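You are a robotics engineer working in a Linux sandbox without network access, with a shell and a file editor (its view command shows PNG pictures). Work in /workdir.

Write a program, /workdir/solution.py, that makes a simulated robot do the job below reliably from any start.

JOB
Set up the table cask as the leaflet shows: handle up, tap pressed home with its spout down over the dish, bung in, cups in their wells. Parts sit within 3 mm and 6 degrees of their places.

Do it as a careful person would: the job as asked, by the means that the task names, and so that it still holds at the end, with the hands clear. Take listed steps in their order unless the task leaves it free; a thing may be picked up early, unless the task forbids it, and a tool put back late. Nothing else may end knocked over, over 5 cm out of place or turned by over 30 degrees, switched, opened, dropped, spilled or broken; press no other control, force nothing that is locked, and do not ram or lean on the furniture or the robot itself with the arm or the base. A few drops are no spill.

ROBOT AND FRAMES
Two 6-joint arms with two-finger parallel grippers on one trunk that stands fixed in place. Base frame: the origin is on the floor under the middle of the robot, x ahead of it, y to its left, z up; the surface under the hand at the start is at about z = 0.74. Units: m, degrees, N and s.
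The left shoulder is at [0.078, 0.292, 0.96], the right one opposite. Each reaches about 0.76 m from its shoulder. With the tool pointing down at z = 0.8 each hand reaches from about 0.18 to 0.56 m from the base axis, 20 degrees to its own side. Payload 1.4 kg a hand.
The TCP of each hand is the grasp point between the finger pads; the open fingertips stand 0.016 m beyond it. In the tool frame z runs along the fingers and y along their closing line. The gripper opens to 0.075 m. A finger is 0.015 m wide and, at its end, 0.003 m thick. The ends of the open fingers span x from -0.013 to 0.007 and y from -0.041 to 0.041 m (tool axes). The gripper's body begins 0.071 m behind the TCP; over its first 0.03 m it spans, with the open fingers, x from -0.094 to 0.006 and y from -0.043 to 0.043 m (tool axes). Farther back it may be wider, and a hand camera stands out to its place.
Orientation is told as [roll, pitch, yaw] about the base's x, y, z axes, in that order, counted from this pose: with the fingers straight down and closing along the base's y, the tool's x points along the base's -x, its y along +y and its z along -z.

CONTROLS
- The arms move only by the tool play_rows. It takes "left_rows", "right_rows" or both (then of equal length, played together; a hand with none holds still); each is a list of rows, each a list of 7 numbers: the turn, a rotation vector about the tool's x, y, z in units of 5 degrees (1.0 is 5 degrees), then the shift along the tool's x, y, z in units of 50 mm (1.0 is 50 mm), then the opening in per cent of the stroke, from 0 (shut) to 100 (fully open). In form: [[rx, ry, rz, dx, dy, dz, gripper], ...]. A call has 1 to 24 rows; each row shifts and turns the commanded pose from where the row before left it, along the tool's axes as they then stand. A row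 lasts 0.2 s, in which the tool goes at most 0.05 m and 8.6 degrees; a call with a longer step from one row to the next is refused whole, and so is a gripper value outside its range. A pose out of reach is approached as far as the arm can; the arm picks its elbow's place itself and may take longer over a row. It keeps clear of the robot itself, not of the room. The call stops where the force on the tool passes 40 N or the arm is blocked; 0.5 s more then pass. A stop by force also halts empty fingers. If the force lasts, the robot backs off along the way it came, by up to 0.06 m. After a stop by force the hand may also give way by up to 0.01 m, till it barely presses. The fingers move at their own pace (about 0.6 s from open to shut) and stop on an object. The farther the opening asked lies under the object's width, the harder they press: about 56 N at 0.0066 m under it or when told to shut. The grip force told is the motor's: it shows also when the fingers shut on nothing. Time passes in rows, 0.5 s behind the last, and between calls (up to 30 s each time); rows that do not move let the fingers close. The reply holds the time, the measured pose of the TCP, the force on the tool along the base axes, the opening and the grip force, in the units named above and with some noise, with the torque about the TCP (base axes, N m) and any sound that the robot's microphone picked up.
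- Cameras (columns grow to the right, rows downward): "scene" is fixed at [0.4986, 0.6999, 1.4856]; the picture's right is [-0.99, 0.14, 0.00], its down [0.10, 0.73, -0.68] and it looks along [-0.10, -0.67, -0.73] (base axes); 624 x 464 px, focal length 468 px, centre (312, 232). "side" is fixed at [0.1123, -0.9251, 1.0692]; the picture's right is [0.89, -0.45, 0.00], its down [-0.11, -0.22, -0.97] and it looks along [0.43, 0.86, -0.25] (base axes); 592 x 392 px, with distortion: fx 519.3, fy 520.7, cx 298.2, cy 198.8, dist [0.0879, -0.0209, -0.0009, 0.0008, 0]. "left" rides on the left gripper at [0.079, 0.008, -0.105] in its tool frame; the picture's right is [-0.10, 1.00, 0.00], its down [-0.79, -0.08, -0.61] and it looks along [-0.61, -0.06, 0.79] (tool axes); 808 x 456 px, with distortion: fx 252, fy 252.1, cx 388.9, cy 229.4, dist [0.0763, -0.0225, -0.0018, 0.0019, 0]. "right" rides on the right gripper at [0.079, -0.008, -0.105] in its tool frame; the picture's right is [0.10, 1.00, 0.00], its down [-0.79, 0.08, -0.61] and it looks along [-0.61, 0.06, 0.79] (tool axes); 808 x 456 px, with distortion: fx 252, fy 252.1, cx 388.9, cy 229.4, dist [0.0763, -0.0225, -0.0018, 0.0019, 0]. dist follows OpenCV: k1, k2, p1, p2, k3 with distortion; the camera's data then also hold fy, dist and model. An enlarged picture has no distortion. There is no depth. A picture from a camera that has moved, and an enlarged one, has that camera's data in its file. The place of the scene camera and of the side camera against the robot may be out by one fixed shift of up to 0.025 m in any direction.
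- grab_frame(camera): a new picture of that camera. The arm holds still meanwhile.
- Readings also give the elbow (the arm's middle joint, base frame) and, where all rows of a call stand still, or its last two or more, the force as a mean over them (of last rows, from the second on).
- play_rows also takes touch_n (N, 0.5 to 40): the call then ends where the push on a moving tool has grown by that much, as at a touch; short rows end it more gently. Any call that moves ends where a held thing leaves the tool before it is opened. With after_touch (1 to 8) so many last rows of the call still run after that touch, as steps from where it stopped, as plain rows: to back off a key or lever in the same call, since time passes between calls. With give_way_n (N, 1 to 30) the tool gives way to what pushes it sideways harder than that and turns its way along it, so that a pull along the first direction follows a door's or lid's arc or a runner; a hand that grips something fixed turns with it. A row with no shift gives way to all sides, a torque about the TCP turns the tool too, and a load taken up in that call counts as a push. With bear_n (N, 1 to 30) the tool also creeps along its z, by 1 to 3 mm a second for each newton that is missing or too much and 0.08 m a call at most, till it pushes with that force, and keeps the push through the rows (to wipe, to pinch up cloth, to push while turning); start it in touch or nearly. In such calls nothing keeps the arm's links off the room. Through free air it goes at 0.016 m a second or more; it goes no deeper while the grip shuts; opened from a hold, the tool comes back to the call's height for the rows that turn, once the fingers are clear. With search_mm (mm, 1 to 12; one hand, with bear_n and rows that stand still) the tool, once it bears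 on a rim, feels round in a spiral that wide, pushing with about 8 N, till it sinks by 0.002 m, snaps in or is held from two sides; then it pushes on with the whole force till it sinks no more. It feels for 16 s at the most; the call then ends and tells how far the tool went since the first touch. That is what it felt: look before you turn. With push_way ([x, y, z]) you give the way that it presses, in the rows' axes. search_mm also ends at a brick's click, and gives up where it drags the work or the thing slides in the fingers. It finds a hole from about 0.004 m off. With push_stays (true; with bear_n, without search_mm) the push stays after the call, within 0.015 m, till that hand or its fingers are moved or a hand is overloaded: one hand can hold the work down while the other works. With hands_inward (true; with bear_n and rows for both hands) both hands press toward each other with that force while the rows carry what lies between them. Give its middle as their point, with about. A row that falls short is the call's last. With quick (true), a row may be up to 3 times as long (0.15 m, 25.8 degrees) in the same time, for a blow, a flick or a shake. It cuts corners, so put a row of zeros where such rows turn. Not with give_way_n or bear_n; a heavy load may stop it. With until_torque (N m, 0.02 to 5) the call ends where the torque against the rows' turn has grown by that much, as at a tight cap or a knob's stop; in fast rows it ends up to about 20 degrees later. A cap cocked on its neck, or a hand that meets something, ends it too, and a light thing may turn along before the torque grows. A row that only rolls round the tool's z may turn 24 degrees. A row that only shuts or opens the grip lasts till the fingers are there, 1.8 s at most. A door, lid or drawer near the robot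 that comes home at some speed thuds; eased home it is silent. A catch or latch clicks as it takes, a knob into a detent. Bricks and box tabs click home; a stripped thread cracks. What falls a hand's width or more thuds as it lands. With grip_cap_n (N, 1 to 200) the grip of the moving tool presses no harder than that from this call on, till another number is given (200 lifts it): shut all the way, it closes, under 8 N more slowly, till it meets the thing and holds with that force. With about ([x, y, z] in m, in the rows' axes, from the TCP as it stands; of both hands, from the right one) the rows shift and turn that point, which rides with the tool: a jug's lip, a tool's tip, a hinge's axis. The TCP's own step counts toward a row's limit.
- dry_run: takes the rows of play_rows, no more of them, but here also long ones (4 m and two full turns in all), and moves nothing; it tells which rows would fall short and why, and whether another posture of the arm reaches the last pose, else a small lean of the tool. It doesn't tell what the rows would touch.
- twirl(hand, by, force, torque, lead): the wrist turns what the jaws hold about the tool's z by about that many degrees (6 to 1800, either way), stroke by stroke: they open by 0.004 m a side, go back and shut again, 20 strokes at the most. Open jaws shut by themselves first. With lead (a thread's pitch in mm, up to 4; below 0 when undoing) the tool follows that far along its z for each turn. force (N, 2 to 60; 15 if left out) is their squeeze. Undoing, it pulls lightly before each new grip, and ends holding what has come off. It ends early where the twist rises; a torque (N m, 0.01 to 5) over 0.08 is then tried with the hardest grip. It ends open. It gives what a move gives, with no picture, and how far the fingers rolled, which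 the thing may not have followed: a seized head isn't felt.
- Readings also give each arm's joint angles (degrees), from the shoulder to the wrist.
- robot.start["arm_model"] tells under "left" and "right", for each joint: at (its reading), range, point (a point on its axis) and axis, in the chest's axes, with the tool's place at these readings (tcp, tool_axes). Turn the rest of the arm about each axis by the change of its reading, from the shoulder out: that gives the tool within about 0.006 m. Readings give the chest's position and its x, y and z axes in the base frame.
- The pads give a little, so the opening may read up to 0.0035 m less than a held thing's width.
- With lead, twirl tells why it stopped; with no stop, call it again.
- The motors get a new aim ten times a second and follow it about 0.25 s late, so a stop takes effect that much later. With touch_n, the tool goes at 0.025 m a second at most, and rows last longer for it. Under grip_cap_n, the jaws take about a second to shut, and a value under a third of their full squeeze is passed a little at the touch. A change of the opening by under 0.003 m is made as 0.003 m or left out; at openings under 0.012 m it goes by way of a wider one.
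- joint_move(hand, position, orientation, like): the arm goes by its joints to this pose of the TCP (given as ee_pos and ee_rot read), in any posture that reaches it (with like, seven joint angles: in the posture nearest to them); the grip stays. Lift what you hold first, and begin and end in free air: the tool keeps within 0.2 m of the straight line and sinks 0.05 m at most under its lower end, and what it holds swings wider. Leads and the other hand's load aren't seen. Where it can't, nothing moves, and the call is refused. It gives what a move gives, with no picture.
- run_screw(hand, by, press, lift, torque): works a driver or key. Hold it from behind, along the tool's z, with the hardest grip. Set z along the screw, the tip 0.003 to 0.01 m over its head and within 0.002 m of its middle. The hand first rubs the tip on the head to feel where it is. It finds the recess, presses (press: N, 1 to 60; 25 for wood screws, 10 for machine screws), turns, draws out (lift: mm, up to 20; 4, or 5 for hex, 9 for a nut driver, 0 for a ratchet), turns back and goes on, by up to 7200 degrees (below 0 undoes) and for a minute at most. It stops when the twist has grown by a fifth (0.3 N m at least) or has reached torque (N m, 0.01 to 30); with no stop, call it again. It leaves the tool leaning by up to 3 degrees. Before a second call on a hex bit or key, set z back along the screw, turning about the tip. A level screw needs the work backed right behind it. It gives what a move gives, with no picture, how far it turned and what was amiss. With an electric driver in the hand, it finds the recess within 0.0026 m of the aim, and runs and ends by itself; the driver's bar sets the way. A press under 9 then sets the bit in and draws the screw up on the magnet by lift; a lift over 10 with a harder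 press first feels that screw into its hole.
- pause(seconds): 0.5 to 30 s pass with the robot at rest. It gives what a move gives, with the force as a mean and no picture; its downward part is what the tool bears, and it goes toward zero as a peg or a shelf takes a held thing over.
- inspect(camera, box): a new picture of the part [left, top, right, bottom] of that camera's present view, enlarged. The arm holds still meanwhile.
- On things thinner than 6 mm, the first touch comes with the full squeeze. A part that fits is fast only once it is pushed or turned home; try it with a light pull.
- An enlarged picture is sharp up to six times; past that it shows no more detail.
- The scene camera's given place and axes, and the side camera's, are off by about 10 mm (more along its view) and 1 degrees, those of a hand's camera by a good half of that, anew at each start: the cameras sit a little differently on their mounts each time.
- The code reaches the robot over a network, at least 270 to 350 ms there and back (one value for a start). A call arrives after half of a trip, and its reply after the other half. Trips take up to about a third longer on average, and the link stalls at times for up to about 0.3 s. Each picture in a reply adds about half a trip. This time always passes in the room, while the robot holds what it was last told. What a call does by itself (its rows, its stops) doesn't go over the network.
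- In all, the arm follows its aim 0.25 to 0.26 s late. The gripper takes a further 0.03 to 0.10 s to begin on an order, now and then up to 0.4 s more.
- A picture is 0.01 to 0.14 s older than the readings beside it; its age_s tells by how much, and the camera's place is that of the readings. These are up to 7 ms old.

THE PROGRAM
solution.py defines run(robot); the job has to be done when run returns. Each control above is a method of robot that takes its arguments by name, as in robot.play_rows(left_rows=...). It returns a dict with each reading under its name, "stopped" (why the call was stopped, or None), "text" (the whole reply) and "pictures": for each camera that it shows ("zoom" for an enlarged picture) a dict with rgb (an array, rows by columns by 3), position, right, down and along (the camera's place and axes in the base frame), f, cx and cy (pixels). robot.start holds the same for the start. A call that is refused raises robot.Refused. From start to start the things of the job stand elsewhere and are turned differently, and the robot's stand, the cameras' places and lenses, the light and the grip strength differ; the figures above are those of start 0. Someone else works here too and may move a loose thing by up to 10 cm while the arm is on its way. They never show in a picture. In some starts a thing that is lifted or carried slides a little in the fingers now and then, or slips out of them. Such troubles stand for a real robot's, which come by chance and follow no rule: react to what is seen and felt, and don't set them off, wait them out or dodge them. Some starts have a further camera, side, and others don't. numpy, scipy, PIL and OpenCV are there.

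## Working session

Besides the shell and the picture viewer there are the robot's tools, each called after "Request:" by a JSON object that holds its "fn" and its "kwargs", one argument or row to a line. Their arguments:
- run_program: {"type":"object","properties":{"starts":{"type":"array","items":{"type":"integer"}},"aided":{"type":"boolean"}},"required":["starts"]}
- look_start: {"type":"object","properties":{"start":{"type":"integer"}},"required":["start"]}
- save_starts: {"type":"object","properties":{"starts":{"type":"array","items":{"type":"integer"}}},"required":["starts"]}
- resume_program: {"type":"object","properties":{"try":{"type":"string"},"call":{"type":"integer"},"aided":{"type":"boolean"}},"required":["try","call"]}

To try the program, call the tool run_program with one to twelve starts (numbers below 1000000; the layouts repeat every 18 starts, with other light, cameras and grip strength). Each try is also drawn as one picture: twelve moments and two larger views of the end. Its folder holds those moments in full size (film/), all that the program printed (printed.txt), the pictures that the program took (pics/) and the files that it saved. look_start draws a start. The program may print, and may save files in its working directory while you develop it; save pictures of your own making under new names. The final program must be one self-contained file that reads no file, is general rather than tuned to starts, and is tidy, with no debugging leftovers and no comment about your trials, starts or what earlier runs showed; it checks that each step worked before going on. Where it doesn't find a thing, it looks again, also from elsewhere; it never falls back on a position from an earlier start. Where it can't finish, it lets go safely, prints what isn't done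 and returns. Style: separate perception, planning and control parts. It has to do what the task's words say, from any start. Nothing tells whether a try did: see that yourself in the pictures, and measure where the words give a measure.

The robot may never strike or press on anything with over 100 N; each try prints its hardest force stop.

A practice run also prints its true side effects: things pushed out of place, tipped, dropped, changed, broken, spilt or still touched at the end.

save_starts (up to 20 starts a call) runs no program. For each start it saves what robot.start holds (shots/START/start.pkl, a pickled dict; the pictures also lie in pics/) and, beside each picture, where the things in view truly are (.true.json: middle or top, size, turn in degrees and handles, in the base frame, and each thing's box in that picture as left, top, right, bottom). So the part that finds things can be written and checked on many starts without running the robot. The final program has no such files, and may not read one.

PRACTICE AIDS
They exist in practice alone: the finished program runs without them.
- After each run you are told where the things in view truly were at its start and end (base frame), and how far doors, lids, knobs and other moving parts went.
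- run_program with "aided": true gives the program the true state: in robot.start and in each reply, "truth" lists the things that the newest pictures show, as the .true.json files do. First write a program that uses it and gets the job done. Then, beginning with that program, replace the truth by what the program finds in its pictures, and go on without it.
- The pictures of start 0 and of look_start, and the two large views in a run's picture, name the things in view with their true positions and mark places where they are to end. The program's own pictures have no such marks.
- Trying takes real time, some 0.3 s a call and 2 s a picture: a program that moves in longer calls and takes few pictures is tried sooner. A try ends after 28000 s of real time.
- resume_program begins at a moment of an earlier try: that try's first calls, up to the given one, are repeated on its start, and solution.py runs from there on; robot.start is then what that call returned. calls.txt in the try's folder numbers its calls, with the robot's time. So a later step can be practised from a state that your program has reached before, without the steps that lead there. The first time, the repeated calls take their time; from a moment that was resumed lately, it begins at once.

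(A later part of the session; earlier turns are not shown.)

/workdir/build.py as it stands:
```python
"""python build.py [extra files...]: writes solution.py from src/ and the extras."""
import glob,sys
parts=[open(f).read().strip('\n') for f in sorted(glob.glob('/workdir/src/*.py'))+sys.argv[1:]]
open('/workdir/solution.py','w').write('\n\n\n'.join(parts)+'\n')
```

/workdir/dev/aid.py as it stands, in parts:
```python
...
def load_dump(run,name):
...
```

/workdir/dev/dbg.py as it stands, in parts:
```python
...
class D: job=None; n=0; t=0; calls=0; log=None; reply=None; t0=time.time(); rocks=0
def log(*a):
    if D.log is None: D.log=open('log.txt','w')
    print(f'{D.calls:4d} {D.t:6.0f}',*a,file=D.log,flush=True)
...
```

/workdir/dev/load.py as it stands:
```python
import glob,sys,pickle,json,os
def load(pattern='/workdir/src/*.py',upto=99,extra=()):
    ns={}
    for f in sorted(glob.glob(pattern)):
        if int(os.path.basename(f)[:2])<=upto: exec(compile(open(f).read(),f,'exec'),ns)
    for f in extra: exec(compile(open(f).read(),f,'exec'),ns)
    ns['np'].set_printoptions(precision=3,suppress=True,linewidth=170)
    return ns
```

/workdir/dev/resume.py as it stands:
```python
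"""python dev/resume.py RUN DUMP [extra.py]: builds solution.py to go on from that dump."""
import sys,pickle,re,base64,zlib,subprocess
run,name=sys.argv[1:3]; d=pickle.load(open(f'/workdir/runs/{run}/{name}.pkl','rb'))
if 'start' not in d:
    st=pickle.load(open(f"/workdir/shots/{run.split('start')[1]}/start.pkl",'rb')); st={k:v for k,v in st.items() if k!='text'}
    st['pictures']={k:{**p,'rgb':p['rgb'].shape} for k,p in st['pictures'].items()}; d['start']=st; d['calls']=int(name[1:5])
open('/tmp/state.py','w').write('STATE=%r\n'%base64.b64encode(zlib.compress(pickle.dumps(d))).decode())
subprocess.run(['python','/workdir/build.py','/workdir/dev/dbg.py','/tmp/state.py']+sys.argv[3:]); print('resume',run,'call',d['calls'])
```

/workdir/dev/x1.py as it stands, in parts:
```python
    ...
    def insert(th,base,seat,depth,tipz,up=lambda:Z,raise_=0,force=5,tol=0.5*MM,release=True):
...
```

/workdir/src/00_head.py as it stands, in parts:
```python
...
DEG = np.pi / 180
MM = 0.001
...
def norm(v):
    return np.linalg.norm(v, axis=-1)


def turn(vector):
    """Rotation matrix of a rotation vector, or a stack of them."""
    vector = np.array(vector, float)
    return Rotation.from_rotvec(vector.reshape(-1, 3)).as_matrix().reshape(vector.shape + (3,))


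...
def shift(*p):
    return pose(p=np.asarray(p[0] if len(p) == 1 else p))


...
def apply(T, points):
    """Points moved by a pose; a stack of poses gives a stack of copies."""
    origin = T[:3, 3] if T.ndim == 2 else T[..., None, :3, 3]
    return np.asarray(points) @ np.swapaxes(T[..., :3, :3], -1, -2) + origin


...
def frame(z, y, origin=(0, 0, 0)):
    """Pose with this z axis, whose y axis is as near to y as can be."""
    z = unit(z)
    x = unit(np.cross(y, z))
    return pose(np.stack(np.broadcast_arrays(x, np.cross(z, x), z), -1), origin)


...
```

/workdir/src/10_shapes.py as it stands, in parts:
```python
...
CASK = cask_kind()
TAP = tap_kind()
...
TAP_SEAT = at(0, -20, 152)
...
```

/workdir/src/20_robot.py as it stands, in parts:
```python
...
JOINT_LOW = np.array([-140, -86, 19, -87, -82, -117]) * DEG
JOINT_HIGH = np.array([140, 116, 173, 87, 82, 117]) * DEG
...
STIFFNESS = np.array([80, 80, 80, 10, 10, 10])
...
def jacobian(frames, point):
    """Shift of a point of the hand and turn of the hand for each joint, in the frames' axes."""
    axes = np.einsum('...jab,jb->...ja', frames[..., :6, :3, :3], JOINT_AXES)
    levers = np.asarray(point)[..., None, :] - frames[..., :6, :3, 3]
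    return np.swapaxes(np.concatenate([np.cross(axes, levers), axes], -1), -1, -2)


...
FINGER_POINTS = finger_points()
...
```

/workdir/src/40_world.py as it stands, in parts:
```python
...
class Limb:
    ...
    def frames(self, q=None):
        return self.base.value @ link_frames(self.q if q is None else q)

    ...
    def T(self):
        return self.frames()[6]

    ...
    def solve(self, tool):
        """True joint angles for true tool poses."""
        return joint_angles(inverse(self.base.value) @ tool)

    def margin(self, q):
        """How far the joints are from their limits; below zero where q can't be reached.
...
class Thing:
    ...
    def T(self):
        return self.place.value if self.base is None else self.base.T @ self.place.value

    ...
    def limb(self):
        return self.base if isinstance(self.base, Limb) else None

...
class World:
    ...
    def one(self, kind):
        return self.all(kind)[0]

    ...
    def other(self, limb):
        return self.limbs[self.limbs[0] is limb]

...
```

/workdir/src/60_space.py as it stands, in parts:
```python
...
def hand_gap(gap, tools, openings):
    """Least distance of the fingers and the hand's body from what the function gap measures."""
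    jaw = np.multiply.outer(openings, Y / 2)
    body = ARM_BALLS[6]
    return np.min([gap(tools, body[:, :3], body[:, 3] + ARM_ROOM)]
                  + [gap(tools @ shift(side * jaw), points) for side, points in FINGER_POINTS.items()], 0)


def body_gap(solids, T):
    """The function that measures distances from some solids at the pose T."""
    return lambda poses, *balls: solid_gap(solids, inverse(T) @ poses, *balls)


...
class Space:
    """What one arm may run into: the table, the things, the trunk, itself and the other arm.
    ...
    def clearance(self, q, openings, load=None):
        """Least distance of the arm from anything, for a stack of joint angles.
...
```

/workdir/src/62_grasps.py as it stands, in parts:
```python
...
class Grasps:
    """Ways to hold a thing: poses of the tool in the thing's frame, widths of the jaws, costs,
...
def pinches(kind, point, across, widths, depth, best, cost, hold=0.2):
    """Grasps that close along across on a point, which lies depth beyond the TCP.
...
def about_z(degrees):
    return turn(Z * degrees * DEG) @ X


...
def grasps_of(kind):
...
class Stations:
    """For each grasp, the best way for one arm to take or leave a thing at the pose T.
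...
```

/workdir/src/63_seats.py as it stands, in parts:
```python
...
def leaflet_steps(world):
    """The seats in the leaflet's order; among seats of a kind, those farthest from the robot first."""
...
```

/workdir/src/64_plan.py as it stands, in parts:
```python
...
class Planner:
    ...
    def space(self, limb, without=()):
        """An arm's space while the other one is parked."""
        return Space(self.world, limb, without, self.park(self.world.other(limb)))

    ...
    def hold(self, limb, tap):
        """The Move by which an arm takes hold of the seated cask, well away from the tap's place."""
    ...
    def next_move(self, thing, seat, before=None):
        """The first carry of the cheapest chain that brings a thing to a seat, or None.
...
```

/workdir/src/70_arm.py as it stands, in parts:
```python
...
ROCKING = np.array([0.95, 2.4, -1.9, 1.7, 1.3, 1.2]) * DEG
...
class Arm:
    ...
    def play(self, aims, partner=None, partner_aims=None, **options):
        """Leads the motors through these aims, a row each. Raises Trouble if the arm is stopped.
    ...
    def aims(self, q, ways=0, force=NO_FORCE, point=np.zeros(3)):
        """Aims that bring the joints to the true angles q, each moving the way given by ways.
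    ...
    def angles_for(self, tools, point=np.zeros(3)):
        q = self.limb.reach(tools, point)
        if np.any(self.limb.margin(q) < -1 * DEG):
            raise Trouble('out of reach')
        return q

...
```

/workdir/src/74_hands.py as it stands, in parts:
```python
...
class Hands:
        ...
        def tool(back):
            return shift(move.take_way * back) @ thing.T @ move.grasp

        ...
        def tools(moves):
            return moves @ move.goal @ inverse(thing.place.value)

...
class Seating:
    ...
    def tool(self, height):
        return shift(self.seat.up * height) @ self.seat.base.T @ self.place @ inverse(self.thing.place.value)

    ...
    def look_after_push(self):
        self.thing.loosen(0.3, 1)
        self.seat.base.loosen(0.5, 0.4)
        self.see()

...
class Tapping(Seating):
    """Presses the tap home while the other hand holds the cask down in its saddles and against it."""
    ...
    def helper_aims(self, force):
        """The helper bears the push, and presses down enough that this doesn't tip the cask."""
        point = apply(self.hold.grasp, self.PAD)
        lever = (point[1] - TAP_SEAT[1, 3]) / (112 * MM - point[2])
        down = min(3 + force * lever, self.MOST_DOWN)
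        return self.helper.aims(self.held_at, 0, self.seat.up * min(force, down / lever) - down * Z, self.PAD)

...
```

```bash
cd /workdir; grep -v "mark 0" runs/022_start0/log.txt | cut -c1-520
```

```text
 418      0   plan ('left', '', np.float64(9.3), 19, array([-0., -1., 40.]), array([-0. , -0.2, -1. ])) 2s
 419    999 ramp 4 4 3.987985151909375 {} lag [ 1.   2.6  2.9  9.  -2.2  0.4] [ 1.8  1.6 -0.9 -6.3  0.4  2.9]
 423   1005     pushed [ 0.1  0.5  3.   1.2  0.8 -0.2] F [0.1, 0.3, 0.1]  cask [ 1.1 -1.5  4.3 -1.2 -1.2  0.2] sad [-4.8, 0.0] Fh [3.5, 2.1, 5.8]
 423   1005 ramp 8 8 7.97597030381875 {} lag [ 1.7  4.5  4.4 15.2 -4.2  0.7] [ 3.3 -0.2 -1.  -3.6  0.5  1. ]
 427   1013     pushed [-0.2 -0.4  1.6  0.6  0.9  0.2] F [1.3, -1.0, -2.6]  cask [ 1.3 -1.3  4.9 -1.  -1.2  0.4] sad [-4.9, 0.0] Fh [-2.9, -2.2, 1.9]
 428   1016 bear 4 4 [ 0.7  2.9 -0.8  7.9 -1.6  0.9] [ 0.2 -1.6  2.9 -1.2 -0.4 -0.7] t: 1016.1 | left_contact_force: [1.1, -1.4, -1.8] | left_mean force: [0.16, -1.57, -2.99] | right_contact_force: [9.1, 1.9, 8.3] | right_mean force: [7.03, 1.2, 7.28] | right_still pressing with: 5.6 | right joints allow a turn about the tool's z of: [110.0, -130.0]
 429   1018 push 4 [ 1.9  0.5 -0.5 -4.3  0.7  2.1] t: 1017.8 | left_contact_force: [-2.3, -1.6, -2.5] | left_mean force: [-1.95, -1.29, -2.63] | right_contact_force: [8.6, 2.1, 7.9] | right_mean force: [8.79, 1.62, 8.1] | right_still pressing with: 5.6 | left joints allow a turn about the tool's z of: [140.0, -90.0]
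 432   1018     pushed [-0.  -0.4  1.3  0.5  0.8  0.2] F [-2.3, -1.6, -2.5]  cask [ 1.5 -1.3  5.7 -1.  -1.3  0.2] sad [-5.2, 0.0] Fh [8.6, 2.1, 7.9]
 433   1022 bear 8 8 [ 1.4  6.1 -2.3 17.  -3.7  1.5] [ 0.3 -3.2  6.  -3.3 -0.3 -1. ] t: 1021.8 | left_contact_force: [-3.9, -1.3, -1.8] | left_mean force: [-4.16, -0.95, -2.36] | right_contact_force: [10.8, -0.1, 10.7] | right_mean force: [11.31, 0.36, 11.53] | right_still pressing with: 11.2 | right joints allow a turn about the tool's z of: [110.0, -130.0]
 434   1024 push 8 [ 3.   0.5 -1.1 -5.4 -0.1  2.2] t: 1023.5 | left_contact_force: [-7.1, -0.6, -1.4] | left_mean force: [-7.23, 0.5, -2.07] | right_contact_force: [9.7, -0.1, 11.1] | right_mean force: [11.6, 0.09, 11.35] | right_still pressing with: 11.2 | left joints allow a turn about the tool's z of: [140.0, -90.0]
 437   1024     pushed [ 0.2 -0.4  1.3  0.2  0.7  0.3] F [-7.1, -0.6, -1.4]  cask [ 1.8 -1.1  6.  -0.8 -1.4 -0. ] sad [-5.5, 0.0] Fh [9.7, -0.1, 11.1]
 438   1028 STOPPED row 4 (right hand): the arm was blocked
 438   1028 bear 12 12 [0. 0. 0. 0. 0. 0.] [ 0.3 -3.4  6.8 -4.5 -0.4 -0.8] t: 1027.9 | left_contact_force: [-1.0, 0.8, 0.0] | left_mean force: [-9.37, 0.48, -1.49] | right_contact_force: [4.0, 1.1, 3.1] | right_mean force: [13.63, -1.15, 14.73] | right joints allow a turn about the tool's z of: [110.0, -130.0] | stops so far: 1 | stopped in row 4 (right hand): the arm was blocked; the commanded pose is now the measured one
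 444   1031     track tap main 0.85 ['scene', 'side', 'left'] [-4.1  1.3 -3.4  1.2  1.   0.1]
 444   1031     pushed [ 1.  -0.8  8.9  1.7  1.3 -0.9] F [3.0, 1.0, 1.1]  cask [ 1.6 -1.3  7.1 -1.  -1.2  0.4] sad [-7.7, 0.0] Fh [-8.3, -4.4, 0.4]
 444   1031 ramp 14.5 28 14.456446175671484 {} lag [ 3.   9.3  3.2 29.9 -7.6  2.3] [ 9.1 -1.9 -2.4 -8.6 -2.3  0.2]
 448   1040     track tap main 0.72 ['scene', 'side', 'left'] [ 5.3 -1.2  5.4  6.1 -1.6  2. ]
 448   1040     pushed [  9.4 -12.2  21.    6.2  -1.9  -0.1] F [2.1, -2.0, -1.4]  cask [ 1.6 -1.6  9.2 -1.4 -1.4  0.7] sad [-9.9, 0.0] Fh [2.7, 1.6, 4.6]
 448   1040 ramp 14.5 32 14.456446175671484 {} lag [ 3.   8.1  5.6 27.1 -7.2  2.4] [11.1 -7.1 -6.6  5.  -7.  -7.4]
 452   1050     track tap main 0.67 ['scene', 'side', 'left'] [-3.9  4.6 -5.5 -1.6  1.3  0.9]
 452   1050     pushed [  5.7 -22.   28.7  -3.1   0.7  -2.9] F [2.3, -2.9, -2.9]  cask [ 3.1 -2.2  8.4 -2.  -2.9  0.7] sad [-9.5, -0.0] Fh [2.1, 0.8, 4.3]
 452   1050 ramp 14.5 36 14.456446175671484 {} lag [ 3.1  7.6  6.3 26.6 -8.   2.5] [ 10.5  -3.    0.3 -23.7  -8.9   5.1]
 456   1058     pushed [  8.8 -22.7  39.   -1.5  -0.7  -2.9] F [1.7, -2.5, -2.0]  cask [ 3.5 -2.4 10.1 -2.5 -4.   0.7] sad [-10.7, -0.0] Fh [1.1, -1.0, 3.0]
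 456   1058 ramp 14.5 40 14.456446175671484 {} lag [ 3.2  7.6  6.2 26.  -7.9  2.5] [ 11.4  -4.1  -1.8 -18.8  -9.9   2. ]
 460   1068     pushed [  7.2 -21.2  45.5  -1.2  -0.7  -3.7] F [2.0, -3.1, -4.9]  cask [ 3.3 -3.2 14.4 -3.3 -4.4  1.2] sad [-14.7, -0.0] Fh [-2.2, -0.8, 2.4]
 460   1068 ramp 14.5 45 14.456446175671484 {} lag [ 3.2  7.2  7.2 24.1 -7.8  2.4] [ 12.6  -4.   -2.4 -19.5 -11.4   1.2]
 464   1076     pushed [  9.7 -18.3  51.8  -1.3  -1.3  -2.9] F [2.3, -2.4, -3.9]  cask [ 3.4 -3.7 17.6 -3.7 -5.   1.2] sad [-17.7, -0.0] Fh [-3.9, -2.3, 2.1]
 464   1076 ramp 14.5 50 14.456446175671484 {} lag [ 3.2  7.1  7.2 23.4 -7.9  2. ] [ 13.5  -3.3  -3.1 -20.5 -13.9   1.2]
 468   1085     pushed [ 13.4 -16.6  55.1  -1.7  -1.4  -2.7] F [1.0, -3.3, -2.0]  cask [ 2.9 -4.7 23.  -4.1 -5.9  0.9] sad [-23.5, -0.0] Fh [-2.2, -0.7, 3.4]
 468   1085 errors sad 0.3/0.3 sad 16.2/23.9 dis 1.5/0.1 cas 21.7/7.2 tap 58.9/3.4 bun 237.8/175.5 cup 151.9/0.1 cup 228.8/0.2 cup 131.2/0.1 cup 142.3/0.2 t 1085 real 480
```

```bash
cd /workdir; cat > dev/x4.py <<'EOF'
def ramp_call(self,fh,fp,amp=0.6,down=None,**opt):
    arm,seat,hp=self.arm,self.seat,self.helper
    point=apply(self.hold.grasp,self.PAD); lever=(point[1]-TAP_SEAT[1,3])/(112*MM-point[2])
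    q=arm.angles_for(self.tool(max(self.height-1*MM,0)),self.tip)
    down=fh*lever if down is None else down
    sh=np.r_[np.linspace(0,1,7)[1:],np.ones(12),np.linspace(1,0,7)[1:]][:,None]
    sw=np.resize([1,1,-1,-1],13); sw=np.stack([sw[k:k+12] for k in (1,0,0,0,1,1)],1); sw=np.r_[np.zeros((6,6)),sw,np.zeros((6,6))]*amp*ROCKING
    a=arm.aims(q,0,-sh*fp*seat.up,self.tip)+sw; h=hp.aims(self.held_at,0,sh*(seat.up*fh-down*Z)-3*Z,self.PAD)
    log('ramp',fh,fp,down,opt,'lag',((h[9]-hp.limb.reading)/DEG).round(1),((a[9]-arm.limb.reading)/DEG).round(1))
    try: arm.play(a,hp,h,**opt)
    except Trouble: pass
    self.look_after_push()
def experiment(j):
    h=j.hands; w=j.world; tap=w.one(TAP); seat=j.seats[4]; m=j.planner.next_move(tap,seat); self=Tapping(h,tap,seat,m); self.held_at=self.helper.limb.q; self.helper.play([self.helper_aims(0)]*2); self.arm.snapped=False
    for fh,fp in ((2,5),(8,10),(12,14),(14,17),(14,20),(14,23),(14,26),(14,29),(14,32),(14,35),(14,38),(14,42),(14,46)):
        ramp_call(self,fh,fp)
        if self.arm.snapped or self.height>4*MM and fp>12 or D.reply['stopped']: break
EOF
python dev/resume.py 021_start0 w0418p dev/x4.py
```

```text
resume 021_start0 call 418
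```

Request:
{"fn": "resume_program", "kwargs": {
  "try": "021_start0",
  "call": 418,
  "aided": true
}}

```text
start 0: the program ran to its end; ended at 1081 s after 39 calls; force stops 0; side effects: cask barrel is still touched; cask tap is still touched; picture: runs/023_start0/film.png
truly, at the start (base frame, m): cask plinth middle [0.5, -0.04, 0.752], turned -90.0 degrees; cask saddle middle [0.578, 0.169, 0.789], turned -83.0 degrees; cask saddle middle [0.637, 0.176, 0.789], turned -83.0 degrees; table cask middle [0.612, -0.276, 0.816], turned -94.0 degrees; wooden bung middle [0.541, 0.124, 0.754], turned -147.0 degrees; drip dish middle [0.556, 0.39, 0.751], turned -104.0 degrees; tasting cup middle [0.327, 0.01, 0.763], turned -10.0 degrees; tasting cup middle [0.373, -0.283, 0.763], turned -23.0 degrees; tasting cup middle [0.472, -0.268, 0.763], turned 157.0 degrees; tasting cup middle [0.532, -0.481, 0.763], turned 13.0 degrees; brass tap middle [0.333, 0.154, 0.749], turned 134.0 degrees; tap block middle [0.474, 0.193, 0.75], turned -105.0 degrees; saddle rack middle [0.608, 0.173, 0.748], turned -83.0 degrees
truly, at the end (base frame, m): cask plinth middle [0.5, -0.04, 0.752], turned -90.0 degrees; cask saddle middle [0.584, -0.041, 0.797], turned -90.0 degrees; cask saddle middle [0.499, -0.039, 0.798], turned -90.0 degrees; table cask middle [0.543, -0.039, 0.884], turned -94.0 degrees; wooden bung middle [0.541, 0.124, 0.754], turned -147.0 degrees; drip dish middle [0.427, -0.039, 0.764], turned -159.0 degrees; tasting cup middle [0.329, 0.012, 0.763], turned -9.0 degrees; tasting cup middle [0.373, -0.283, 0.763], turned -23.0 degrees; tasting cup middle [0.472, -0.268, 0.763], turned 157.0 degrees; tasting cup middle [0.532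, -0.481, 0.763], turned 13.0 degrees; brass tap middle [0.454, -0.032, 0.841], turned -94.0 degrees; tap block middle [0.474, 0.193, 0.75], turned -105.0 degrees; saddle rack middle [0.602, 0.169, 0.748], turned -71.0 degrees; leaflet middle [0.814, -0.177, 0.873], turned -90.0 degrees
457 errors sad 0.3/0.3 sad 6.4/9.3 dis 1.5/0.1 cas 14.9/4.8 tap 0.2/0.5 bun 247.8/178.3 cup 151.9/0.1 cup 228.9/0.2 cup 131.2/0.1 cup 142.4/0.2 t 1080 real 186
```

```bash
cd /workdir; grep -v "mark 0" runs/023_start0/log.txt | cut -c1-220; cat runs/023_start0/calls.txt | grep -v inspect | tail
```

```text
 418      0   plan ('left', '', np.float64(9.3), 19, array([-0., -1., 40.]), array([-0. , -0.2, -1. ])) 3s
 419   1000 ramp 2 5 1.9939925759546875 {} lag [ 0.6  1.7  2.1  5.4 -1.2  0.2] [ 2.6  0.2  0.1 -7.7  1.1  3.7]
 423   1006     pushed [0.1 0.4 2.  1.  1.4 0.7] F [1.7, -0.4, -2.1]  cask [ 1.3 -0.8  1.5 -0.8 -1.5  0.1] sad [-1.8, 0.0] Fh [-1.2, -0.7, 2.7]
 423   1006 ramp 8 10 7.97597030381875 {} lag [ 1.7  4.4  4.5 15.9 -4.4  0.7] [ 4.5 -1.6  0.2 -6.5  1.6  3.3]
 427   1014     pushed [ 0.1  0.   1.5 -0.   0.7  0.1] F [0.7, -2.2, -2.2]  cask [ 1.8 -0.5  1.3 -0.4 -1.5  0.3] sad [-1.5, 0.0] Fh [-2.8, -2.6, 0.7]
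 427   1014 ramp 12 14 11.963955455728126 {} lag [ 2.5  6.1  6.3 22.9 -6.6  1.3] [ 5.2 -0.8 -0.4 -9.7 -0.1  3.6]
 431   1022     pushed [0.1 0.3 1.4 0.3 0.3 0. ] F [-0.1, -2.4, -0.7]  cask [ 1.8 -0.7  1.1 -0.5 -1.6  0.4] sad [-1.2, 0.0] Fh [4.6, 2.8, 4.5]
 431   1022 ramp 14 17 13.957948031682813 {} lag [ 3.   6.6  7.9 25.8 -7.6  1.6] [ 5.9 -1.1 -1.2 -9.2 -0.8  2.8]
 435   1030     pushed [ 0.2 -0.2  1.4  0.2  0.4  0.2] F [0.2, 0.5, -1.8]  cask [ 2.  -0.7  0.7 -0.4 -1.6  0.4] sad [-1.0, 0.0] Fh [6.2, 2.3, 4.6]
 435   1030 ramp 14 20 13.957948031682813 {} lag [ 2.9  6.7  7.7 26.1 -7.7  1.8] [  6.6  -1.2  -1.5 -10.4  -1.2   3.2]
 439   1038     pushed [ 0.1 -0.   1.4 -0.3  0.5  0.2] F [-0.8, 0.8, -1.1]  cask [ 2.2 -0.3  0.2 -0.1 -1.8  0.3] sad [-0.9, 0.0] Fh [5.2, 3.4, 5.5]
 439   1038 ramp 14 23 13.957948031682813 {} lag [ 3.   7.9  5.3 28.1 -7.7  2.1] [  7.3  -0.9  -1.7 -12.5  -1.6   3.9]
 443   1047     pushed [ 0.2 -0.   1.4 -0.2  0.5 -0.1] F [-0.2, -1.8, -1.6]  cask [ 2.4  0.2 -1.8  0.2 -2.   0.4] sad [1.8, 0.0] Fh [4.5, 1.2, 4.8]
 443   1047 ramp 14 26 13.957948031682813 {} lag [ 3.   7.3  6.5 27.5 -7.7  2.2] [  8.1  -1.2  -2.  -13.5  -1.6   3.5]
 447   1055     pushed [ 0.3 -0.2  2.4 -1.2  0.9  0. ] F [1.5, -1.0, -1.7]  cask [ 3.9  1.8 -5.7  1.1 -2.8  0.2] sad [4.9, 0.0] Fh [1.0, -1.5, 3.0]
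 447   1055 ramp 14 29 13.957948031682813 {} lag [ 3.3  7.5  6.3 28.4 -8.1  2.4] [  8.7  -0.7  -2.1 -18.   -1.3   5.3]
 451   1064     pushed [ 0.1 -0.5  3.7 -0.5  0.8  0.3] F [1.8, -1.6, -1.8]  cask [  4.3   2.1 -10.6   1.3  -3.4   0.4] sad [8.6, 0.0] Fh [6.8, 2.5, 5.5]
 451   1064 ramp 14 32 13.957948031682813 {} lag [ 3.4  6.3  8.5 27.5 -8.6  2.4] [  9.3  -1.7  -3.  -16.5  -1.3   4.3]
 454   1072     pushed [ 0.1  0.1  1.5 -0.   0.6 -0.5] F [1.4, -1.4, -0.1]  cask [  4.7   2.5 -12.5   1.4  -4.    0.3] sad [9.0, 0.0] Fh [-2.2, -2.4, 3.2]
 454   1072 ramp 14 35 13.957948031682813 {} lag [ 3.5  6.3  8.3 28.2 -8.8  2.6] [ 10.   -2.4  -3.6 -16.7  -1.5   2.8]
 455   1080 SOUND heard: snap
 457   1080     pushed [ 0.1  0.1  0.2  0.2 -0.5  0.1] F [0.9, 1.2, 0.3]  cask [  5.2   3.4 -15.2   1.9  -4.4   0.1] sad [9.2, 0.0] Fh [-0.5, -1.4, 2.5]
 457   1080 errors sad 0.3/0.3 sad 6.4/9.3 dis 1.5/0.1 cas 14.9/4.8 tap 0.2/0.5 bun 247.8/178.3 cup 151.9/0.1 cup 228.9/0.2 cup 131.2/0.1 cup 142.4/0.2 t 1080 real 186
420 1005.7 s play_rows
424 1014.0 s play_rows
428 1022.2 s play_rows
432 1030.4 s play_rows
436 1038.5 s play_rows
440 1046.6 s play_rows
444 1054.9 s play_rows
448 1063.5 s play_rows
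452 1072.4 s play_rows
455 1080.0 s play_rows
```

```bash
cd /workdir; cat > dev/lag3.py <<'EOF'
import sys,time; sys.path.insert(0,'/workdir/dev')
from load import *
globals().update(load(extra=['/workdir/dev/aid.py']))
rows=[((0,-20,z),about_z(a),[24],11,-Z,0) for z in (146,148) for a in range(0,180,15)]
G=functools.reduce(Grasps.__add__,(pinches(CASK,*r) for r in rows)); PAD=np.array([0,0,11])*MM
gap=body_gap(TAP.solids,TAP_SEAT); n0=len(G.costs); G=G[hand_gap(gap,G.tools,G.openings)>2*MM]; print(n0,len(G.costs))
print(np.unique((np.arccos(-G.tools[:,2,2])/DEG).round(),return_counts=True))
for run,name in (('020_start0','w0331'),('020_start1','w0277'),('020_start3','w0441'),('020_start5',sorted(os.path.basename(f)[:-4] for f in glob.glob('/workdir/runs/020_start5/w04*.pkl'))[0])):
    w,d=load_dump(run,name); P=Planner(w); tap=w.one(TAP); cask=w.one(CASK); up=cask.T[:3,2]; seat=leaflet_steps(w)[4]
    print(run,cask.middle)
    for l in w.limbs:
        S=Stations(P.space(l,[cask,tap]),CASK,cask.T,G,lift=0); k=np.flatnonzero(np.isfinite(S.costs))
        if not len(k): continue
        q=l.solve(S.tools[k]); fr=l.frames(q); p=fr[:,6,:3,:3]@PAD+fr[:,6,:3,3]; J=jacobian(fr,p); lag=np.einsum('nij,i->nj',J[:,:3],up)/STIFFNESS; t=np.einsum('nij,nj->ni',J,lag)
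        q0=q-l.zero.value; rng=np.where(lag>0,JOINT_HIGH+2*DEG-q0,JOINT_LOW-2*DEG-q0)/lag
        cap=np.min([28*DEG/abs(lag).max(1),44*DEG/norm(t[:,3:]),0.2/norm(t[:,:3]),rng.min(1)],0)
        o=w.other(l); tg=grasps_of(TAP); tg=tg[tg.widths>14*MM]; shown=0
        for i in np.argsort(-cap)[:60]:
            sp=Space(w,o,[tap],q[i],[24*MM]); T=Stations(sp,TAP,seat.T,tg,seat.up); c=T.costs+tg.costs+6*(1-tg.tools[:,2,2]**2); j=c.argmin()
            if np.isfinite(c[j]) or i==np.argmax(cap):
                print('  ',l.name,len(k),f'cap {cap[i]:.0f} cost {S.costs[k[i]]:.1f}',(q[i]/DEG).round(),S.tools[k[i],:3,2].round(2),(lag[i]/DEG).round(2),f'| push {c[j]:.1f} n{np.isfinite(c).sum()}',(tg.tools[j,:3,3]/MM).round(),tg.tools[j,:3,2].round(1)); shown+=1
                if shown>2: break
EOF
OMP_NUM_THREADS=1 python dev/lag3.py
```

```text
216 102
(array([ 0.,  9., 18., 27., 36., 45.]), array([18, 14, 18, 12, 16, 24]))
020_start0 [ 0.538 -0.034  0.883]
   left 24 cap 74 cost 11.7 [-56.  52. 123. -83. -56. -31.] [1.   0.01 0.  ] [-0.24  0.04  0.11  0.12  0.13 -0.  ] | push inf n0 [ 1. -2.  3.] [ 0. -0.  1.]
   right 27 cap 102 cost 10.5 [ 51.  52. 127. -87.  51. -28.] [1.   0.01 0.  ] [0.19 0.05 0.13 0.14 0.12 0.  ] | push inf n0 [ 1. -2.  3.] [ 0. -0.  1.]
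020_start1 [0.535 0.064 0.882]
   left 27 cap 79 cost 3.9 [-49.  39. 134. -66. -52.   2.] [ 0.98  0.07 -0.16] [-0.18  0.05  0.14  0.32 -0.01 -0.  ] | push inf n0 [ 1. -2.  3.] [ 0. -0.  1.]
   right 27 cap 87 cost 5.6 [ 60.  56. 109. -73.  58. -28.] [ 1.    0.04 -0.01] [0.25 0.04 0.1  0.12 0.12 0.  ] | push inf n0 [ 1. -2.  3.] [ 0. -0.  1.]
020_start3 [ 0.569 -0.067  0.882]
   left 14 cap 43 cost 5.3 [-53.  65.  50.  32. -57. -36.] [ 0.85  0.28 -0.44] [-0.33  0.03  0.07  0.46  0.4  -0.  ] | push inf n0 [ 1. -2.  3.] [ 0. -0.  1.]
   left 14 cap 30 cost 3.6 [-36.  53. 113. -65.  -3. -80.] [ 0.82 -0.54 -0.19] [-0.33  0.05  0.13  0.2   0.88  0.  ] | push 18.0 n1 [ 9. -1. 32.] [-1.   0.  -0.3]
   right 24 cap 50 cost 3.9 [ 45.  49. 100. -19.  61. -29.] [ 0.89 -0.35 -0.3 ] [0.1  0.07 0.17 0.56 0.39 0.  ] | push inf n0 [ 1. -2.  3.] [ 0. -0.  1.]
   right 24 cap 34 cost 3.7 [  9.  50. 120. -64. -45.  69.] [ 0.57  0.8  -0.19] [ 0.1   0.08  0.21  0.34 -0.83 -0.  ] | push 12.8 n4 [-10.  -1.  30.] [ 1.   0.  -0.2]
020_start5 [ 0.554 -0.155  0.882]
   left 21 cap 64 cost 4.7 [-62.  67.  82. -56. -57.  28.] [ 1.   -0.09 -0.01] [-0.29  0.04  0.08  0.12 -0.12 -0.  ] | push inf n0 [ 1. -2.  3.] [ 0. -0.  1.]
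   right 26 cap 56 cost 4.8 [ 30.  36. 145. -80.  32.  21.] [ 0.99 -0.05 -0.16] [ 0.14  0.06  0.19  0.38 -0.15  0.  ] | push inf n0 [ 1. -2.  3.] [ 0. -0.  1.]
   right 26 cap 33 cost 4.7 [  2.  45. 139. -79. -36.  71.] [ 0.76  0.62 -0.19] [ 0.14  0.08  0.22  0.33 -0.85 -0.  ] | push 12.0 n5 [-9. -1. 32.] [ 1.   0.  -0.3]
```

```bash
cd /workdir; ls *.png *.jpg /tmp/*.png 2>/dev/null | head -40; cat dev/leaf.py | head -20; ls runs | head -30 | tr '\n' ' '
```

```text
/tmp/a.png
/tmp/b.png
/tmp/c0_scene.png
/tmp/c1_side.png
/tmp/c2_scene.png
/tmp/c3_side.png
/tmp/c4_scene.png
/tmp/c5_side.png
/tmp/c6_scene.png
/tmp/c7_side.png
/tmp/l12.png
/tmp/l15.png
/tmp/l2.png
/tmp/l3.png
/tmp/l5.png
/tmp/l8.png
/tmp/m.png
/tmp/m0.png
/tmp/m1.png
/tmp/m2.png
import sys,time; sys.path.insert(0,'/workdir/dev')
from load import *
globals().update(load(extra=['/workdir/dev/aid.py']))
from PIL import Image
L={2:(0.799,-0.075,-90),3:(0.801,-0.045,-86),5:(0.804,-0.151,-87),8:(0.809,-0.04,-90),9:(0.805,0.109,-93),12:(0.766,0.236,-90),15:(0.784,0.065,-96)}
ims=[]
for n in (2,3,5,8,12,15):
    st,tr=load_start(n); w=World(st); aid_world(w,tr,lambda th,G,t:G[0]); E=Eyes(None,w); cam=w.fixed_cameras[0]; pic=Picture(st['pictures']['scene'])
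    x,y,a=L[n]; w.one(LEAFLET).put(shift(x,y,TABLE_Z)@spin(Z,(a+90)*DEG)@shift(-0.086,0,0),1,0.3)
    for k in (PLINTH,CASK,BLOCK,CUP):
        for th in w.all(k):
            if th.known: E.track(th,[(cam,pic)],UPSETS[:1])
    im=cv2.resize(pic.rgb,None,fx=2,fy=2,interpolation=cv2.INTER_CUBIC); m=LEAFLET.mesh
    for e in pic.project(apply(inverse(cam.T)@w.one(LEAFLET).T,m.ends)): cv2.line(im,*[tuple(np.round((p*2+0.5)*16).astype(int)) for p in e],(0,255,0),1,cv2.LINE_AA,4)
    Image.fromarray(im).save(f'/tmp/l{n}.png')
002_start5 003_start5 004_start0 004_start12 004_start4 005_start10 005_start13 005_start3 006_start12 007_start1 007_start13 007_start17 007_start9 008_start13 009_start9 010_start2 011_start2 011_start8 012_start15 012_start4 012_start8 012_start9 013_start8 013_start9 014_start12 014_start5 014_start8 015_start12 015_start5 016_start15 
```

```bash
cd /workdir; ls runs/00[12]*/ runs/00[12]*/pics | head -40
```

```text
runs/002_start5/:
calls.txt
film.png
printed.txt
solution.pyls: cannot access 'runs/00[12]*/pics': No such file or directory
```

```bash
cd /workdir; cat > dev/lag3.py <<'EOF'
import sys,time; sys.path.insert(0,'/workdir/dev')
from load import *
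globals().update(load(extra=['/workdir/dev/aid.py']))
rows=[((0,y,32),turn(Y*a*DEG)@X,[24],11,-Y,0) for y in (57,59,61) for a in range(0,180,10)]
G=functools.reduce(Grasps.__add__,(pinches(CASK,*r) for r in rows)); PAD=np.array([0,0,9])*MM
print(len(G.costs),np.unique((np.arcsin(-G.tools[:,1,2])/DEG).round(),return_counts=True))
# rear braces
rng_=np.random.default_rng(0); N=6000
a=rng_.uniform(0,2*np.pi,N); b=rng_.uniform(-25,25,N)*DEG; z=np.c_[np.cos(a)*np.cos(b),np.sin(a)*np.cos(b),np.sin(b)]
R=frame(z,np.cross(z,rng_.normal(size=(N,3))),np.zeros((N,3)))
pts=np.concatenate([p for p in FINGER_POINTS.values()]); tip=pts[pts[:,2]>10*MM]; loc=apply(R,tip); top=loc[np.arange(N),loc[...,2].argmax(1)]
B=shift(np.array([0,-20,1.0])*MM-top)@R; ok=hand_gap(body_gap(CASK.solids,np.eye(4)),B,np.zeros(N))>-1.5*MM; B=B[ok]; print('braces',len(B))
def caps(l,tools,F,pad):
    q=l.solve(tools); fr=l.frames(q); p=fr[:,6,:3,:3]@pad+fr[:,6,:3,3]; J=jacobian(fr,p); lag=np.einsum('nij,ni->nj',J[:,:3],F)/STIFFNESS; t=np.einsum('nij,nj->ni',J,lag)
    q0=q-l.zero.value; rng=np.where(lag>0,JOINT_HIGH+2*DEG-q0,JOINT_LOW-2*DEG-q0)/lag
    return q,lag,np.array([28*DEG/abs(lag).max(1),44*DEG/norm(t[:,3:]),0.2/norm(t[:,:3]),rng.min(1)]).T
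for run,name in (('020_start0','w0331'),('020_start1','w0277'),('020_start3','w0441'),('020_start5',sorted(os.path.basename(f)[:-4] for f in glob.glob('/workdir/runs/020_start5/w04*.pkl'))[0])):
    w,d=load_dump(run,name); P=Planner(w); tap=w.one(TAP); cask=w.one(CASK); up=cask.T[:3,2]
    print(run,cask.middle)
    for l in w.limbs:
        sp=P.space(l,[cask,tap]); S=Stations(sp,CASK,cask.T,G,lift=0); k=np.flatnonzero(np.isfinite(S.costs))
        if len(k):
            pt=G.tools[k,:3,:3]@PAD+G.tools[k,:3,3]; lever=(pt[:,1]+0.02)/(112*MM-pt[:,2]); q,lag,c=caps(l,S.tools[k],up-lever[:,None]*Z,PAD)
            for i in np.argsort(-c[:,[0,3]].min(1))[:2]: print('  boss',l.name,len(k),c[i].round(),f'cost {S.costs[k[i]]:.1f}',(q[i]/DEG).round(),S.tools[k[i],:3,2].round(2),(lag[i]/DEG).round(2),(pt[i]/MM).round())
        T=cask.T@B; q=l.solve(T); k=np.flatnonzero(l.margin(q)>2*DEG)
        if len(k): k=k[sp.clearance(q[k],0.0*np.ones(len(k)))>3*MM]
        if len(k):
            q,lag,c=caps(l,T[k],np.tile(up-0.15*Z,(len(k),1)),np.array([0,0,0.013]))
            for i in np.argsort(-c.min(1))[:2]: print('  rear',l.name,len(k),c[i].round(),(q[i]/DEG).round(),T[k[i],:3,2].round(2),T[k[i],:3,0].round(1),(lag[i]/DEG).round(2))
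EOF
OMP_NUM_THREADS=1 python dev/lag3.py
```

```text
913 (array([-18.,  -9.,   0.,   9.,  18.,  27.,  36.,  45.,  54.,  63.,  72.,  81.,  90.]), array([ 18,  39,  41,  37,  37,  66,  85,  97, 105, 114, 112, 110,  52]))
braces 1133
020_start0 [ 0.538 -0.034  0.883]
  boss left 20 [25. 21. 22. 57.] cost 9.0 [-18.  66.  43.  29.  78.  46.] [-0.16 -0.97 -0.16] [-0.25  0.43  0.33  1.11  0.04 -0.25] [-2. 61. 32.]
  boss left 20 [24. 17. 16. 24.] cost 3.8 [-19.  53.  89. -52.  61.  -1.] [ 0.19 -0.98 -0.  ] [-0.25  0.43  0.39  1.16  1.   -0.25] [-2. 61. 32.]
  boss right 35 [24. 20. 22. 59.] cost 5.5 [ 11.  55.  66.  11. -77. -41.] [-0.01  0.99 -0.16] [ 0.19  0.42  0.37  1.16 -0.13  0.25] [ 2. 61. 32.]
  boss right 35 [27. 25. 22. 23.] cost 10.3 [ 10.  68.  37.  63. -53. 107.] [-0.01  0.81 -0.59] [ 0.19  0.42  0.32  1.05  0.66 -0.25] [ 2. 62. 32.]
020_start1 [0.535 0.064 0.882]
  boss left 45 [27. 25. 22. 33.] cost 5.2 [  -7.   60.   53.   56.   53. -106.] [ 0.02 -0.81 -0.59] [-0.18  0.4   0.34  1.03 -0.68  0.25] [-2. 62. 32.]
  boss left 45 [24. 20. 23. 53.] cost 7.2 [-7. 50. 75.  9. 77. 42.] [ 0.03 -0.99 -0.15] [-0.18  0.4   0.38  1.15  0.1  -0.25] [-2. 61. 32.]
  boss right 15 [24. 17. 16. 24.] cost 3.8 [ 21.  56.  82. -48. -61.   1.] [ 0.14  0.99 -0.  ] [ 0.25  0.45  0.39  1.15 -1.    0.25] [ 2. 61. 32.]
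  boss right 15 [23. 18. 18. 29.] cost 4.1 [ 21.  59.  62.  -4. -70. -24.] [-0.04  0.99 -0.16] [ 0.25  0.44  0.38  1.24 -0.52  0.25] [ 2. 61. 32.]
020_start3 [ 0.569 -0.067  0.882]
  boss left 9 [25. 17. 15. 23.] cost 4.0 [-19.  69.  57. -36.  61.  -1.] [ 0.18 -0.98  0.  ] [-0.33  0.48  0.37  1.13  1.02 -0.25] [-2. 61. 32.]
  boss left 9 [21. 16. 13. 35.] cost 3.8 [-21.  62.  71. -42.  49.  -1.] [ 0.35 -0.94  0.  ] [-0.33  0.49  0.4   1.3   1.   -0.25] [-2. 61. 32.]
  boss right 14 [15. 16. 14. 26.] cost 4.3 [27. 56. 44. 40. 18. 20.] [ 0.7   0.   -0.71] [ 0.1   0.45  0.4   1.91 -0.31 -0.04] [-0. 58. 33.]
  boss right 14 [15. 16. 13. 25.] cost 4.4 [27. 56. 43. 40. 18. 20.] [ 0.7   0.   -0.71] [ 0.1   0.46  0.41  1.93 -0.31 -0.04] [-0. 60. 33.]
020_start5 [ 0.554 -0.155  0.882]
  boss left 2 [23. 17. 14. 27.] cost 5.4 [-29.  75.  45. -30.  56.  -1.] [ 0.08 -1.    0.  ] [-0.3   0.5   0.37  1.2   1.01 -0.25] [-2. 61. 32.]
  boss left 2 [20. 16. 14. 39.] cost 6.3 [-29.  74.  34.  -3.  55.  12.] [ 0.08 -0.98 -0.16] [-0.3   0.51  0.37  1.42  0.75 -0.25] [-2. 61. 32.]
  boss right 36 [25. 24. 21. 34.] cost 5.3 [ -2.  55.  60.  49. -52. 111.] [ 0.21  0.78 -0.59] [ 0.14  0.41  0.36  1.14  0.63 -0.25] [ 2. 62. 32.]
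  boss right 36 [23. 19. 21. 48.] cost 5.2 [ -2.  48.  80.  -1. -74. -35.] [ 0.26  0.95 -0.16] [ 0.14  0.4   0.39  1.22 -0.21  0.25] [ 2. 61. 32.]
```

```bash
cd /workdir; cat src/66_tow.py
```

```text
class Towing:
    """Plans a short slide of the rack or the plinth where the arms can't work well at its place."""

    EASY = 3.5
    SHIFTS = [(0, 0)] + [(length, angle) for length in (19, 38) for angle in (90, 135, 180, 225, 270)]
    TURNS = (0, -12, 12, -18, 18, -23, 23)

    def __init__(self, world, planner):
        self.world, self.planner = world, planner

    def rack_tasks(self):
        """For each saddle in the rack, the nearer one first, a function that rates taking it out."""
        saddles = sorted(self.world.riders(self.world.one(RACK)), key=lambda saddle: saddle.T[0, 3])

        def rate(k):
            for saddle in saddles[:k]:
                saddle.known = False
            return self.planner.pick_cost(saddles[k])
        return [functools.partial(rate, k) for k in range(len(saddles))]

    def plinth_tasks(self, seats, empty):
        """For each empty seat, a function that rates filling it once those before it are filled."""
        spare = [thing for thing in self.world.things if not any(seat.holds(thing) for seat in seats)]
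        things = [spare.pop([thing.kind for thing in spare].index(seat.kind)) for seat in empty]

        def rate(k):
            for thing, seat in zip(things[:k], empty):
                thing.mount(seat.base, seat.place, 1, 1)
            grasps = grasps_of(empty[k].kind)
            return self.planner.seat_stop(things[k], empty[k], grasps).least(grasps) - 8 * (empty[k].kind is TAP)
        return [functools.partial(rate, k) for k in range(len(empty))]

    def strain(self, base, T, task):
        """How much harder than easy a task is with the base at the pose T."""
        with self.world.imagined():
            base.put(T, 1, 1)
            return np.clip(task() - self.EASY, 0, 100)

    def crowding(self, base, T):
        """The cost of what the base meets on its way to T; only the empty block may be nudged."""
        move = pose_twist(inverse(base.T) @ T)
        poses = np.array([base.T @ twist_pose(share * move) for share in (0, 0.35, 0.7, 1)])
        cost = 0
        for other in self.world.known():
            if not other.goes_with(base):
                gaps = body_gap(other.kind.solids, other.T)(poses, surface_points(base.kind.mesh, 8 * MM))
                lack = min(gaps[0] - 1 * MM, 8 * MM) - gaps.min()
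                if lack > 0:
                    cost += 3 + lack / (4 * MM) if other.kind is BLOCK and lack < 18 * MM else np.inf
        return cost

    def carry(self, base, T):
        """The cheapest (handle, Move) that slides the base to the pose T."""
        best = None
        for handle in [base] if base.kind is PLINTH else self.world.riders(base):
            grasps = clear_of(tow_grasps(handle.kind), handle, self.world.riders(handle))
            slide = T @ inverse(base.T)
            for limb in self.world.limbs:
                take = Stations(self.planner.space(limb, [handle]), handle.kind, handle.T, grasps, lift=0)
                with self.world.imagined():
                    base.put(T, 1, 1)
                    leave = Stations(self.planner.space(limb, [handle]), handle.kind, handle.T, grasps, lift=0)
                same = norm((slide @ take.tools - leave.tools).reshape(-1, 16)) < 1e-3
                costs = np.where(same, take.costs + leave.costs + grasps.costs, np.inf)
                if costs.min() < (best[1].cost if best else np.inf):
                    chain = [Stop(handle.T, {}, {limb: take}), Stop(None, {limb: leave}, {})]
                    best = handle, Move(limb, grasps, costs.argmin(), chain, costs.min())
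        return best

    def plan(self, base, home, tasks):
        """The (handle, Move) that best eases the tasks and keeps the base near home, or None."""
        strains = [self.strain(base, base.T, task) for task in tasks]
        tasks = [tasks[k] for k in np.argsort(strains)[::-1]]
        options = [(3 + length / 25 + (turn_ / 16) ** 2,
                    shift(about_z(angle) * length * MM) @ home @ spin(Z, turn_ * DEG))
                   for length, angle in self.SHIFTS for turn_ in self.TURNS]
        least, best = sum(strains), None
        for cost, T in sorted(options, key=lambda option: option[0]):
            if cost < least:
                cost += self.crowding(base, T)
            for task in tasks:
                if cost < least:
                    cost += self.strain(base, T, task)
            tow = self.carry(base, T) if cost < least else None
            if tow and cost + 0.2 * tow[1].cost < least:
                least, best = cost + 0.2 * tow[1].cost, tow
        return best
```

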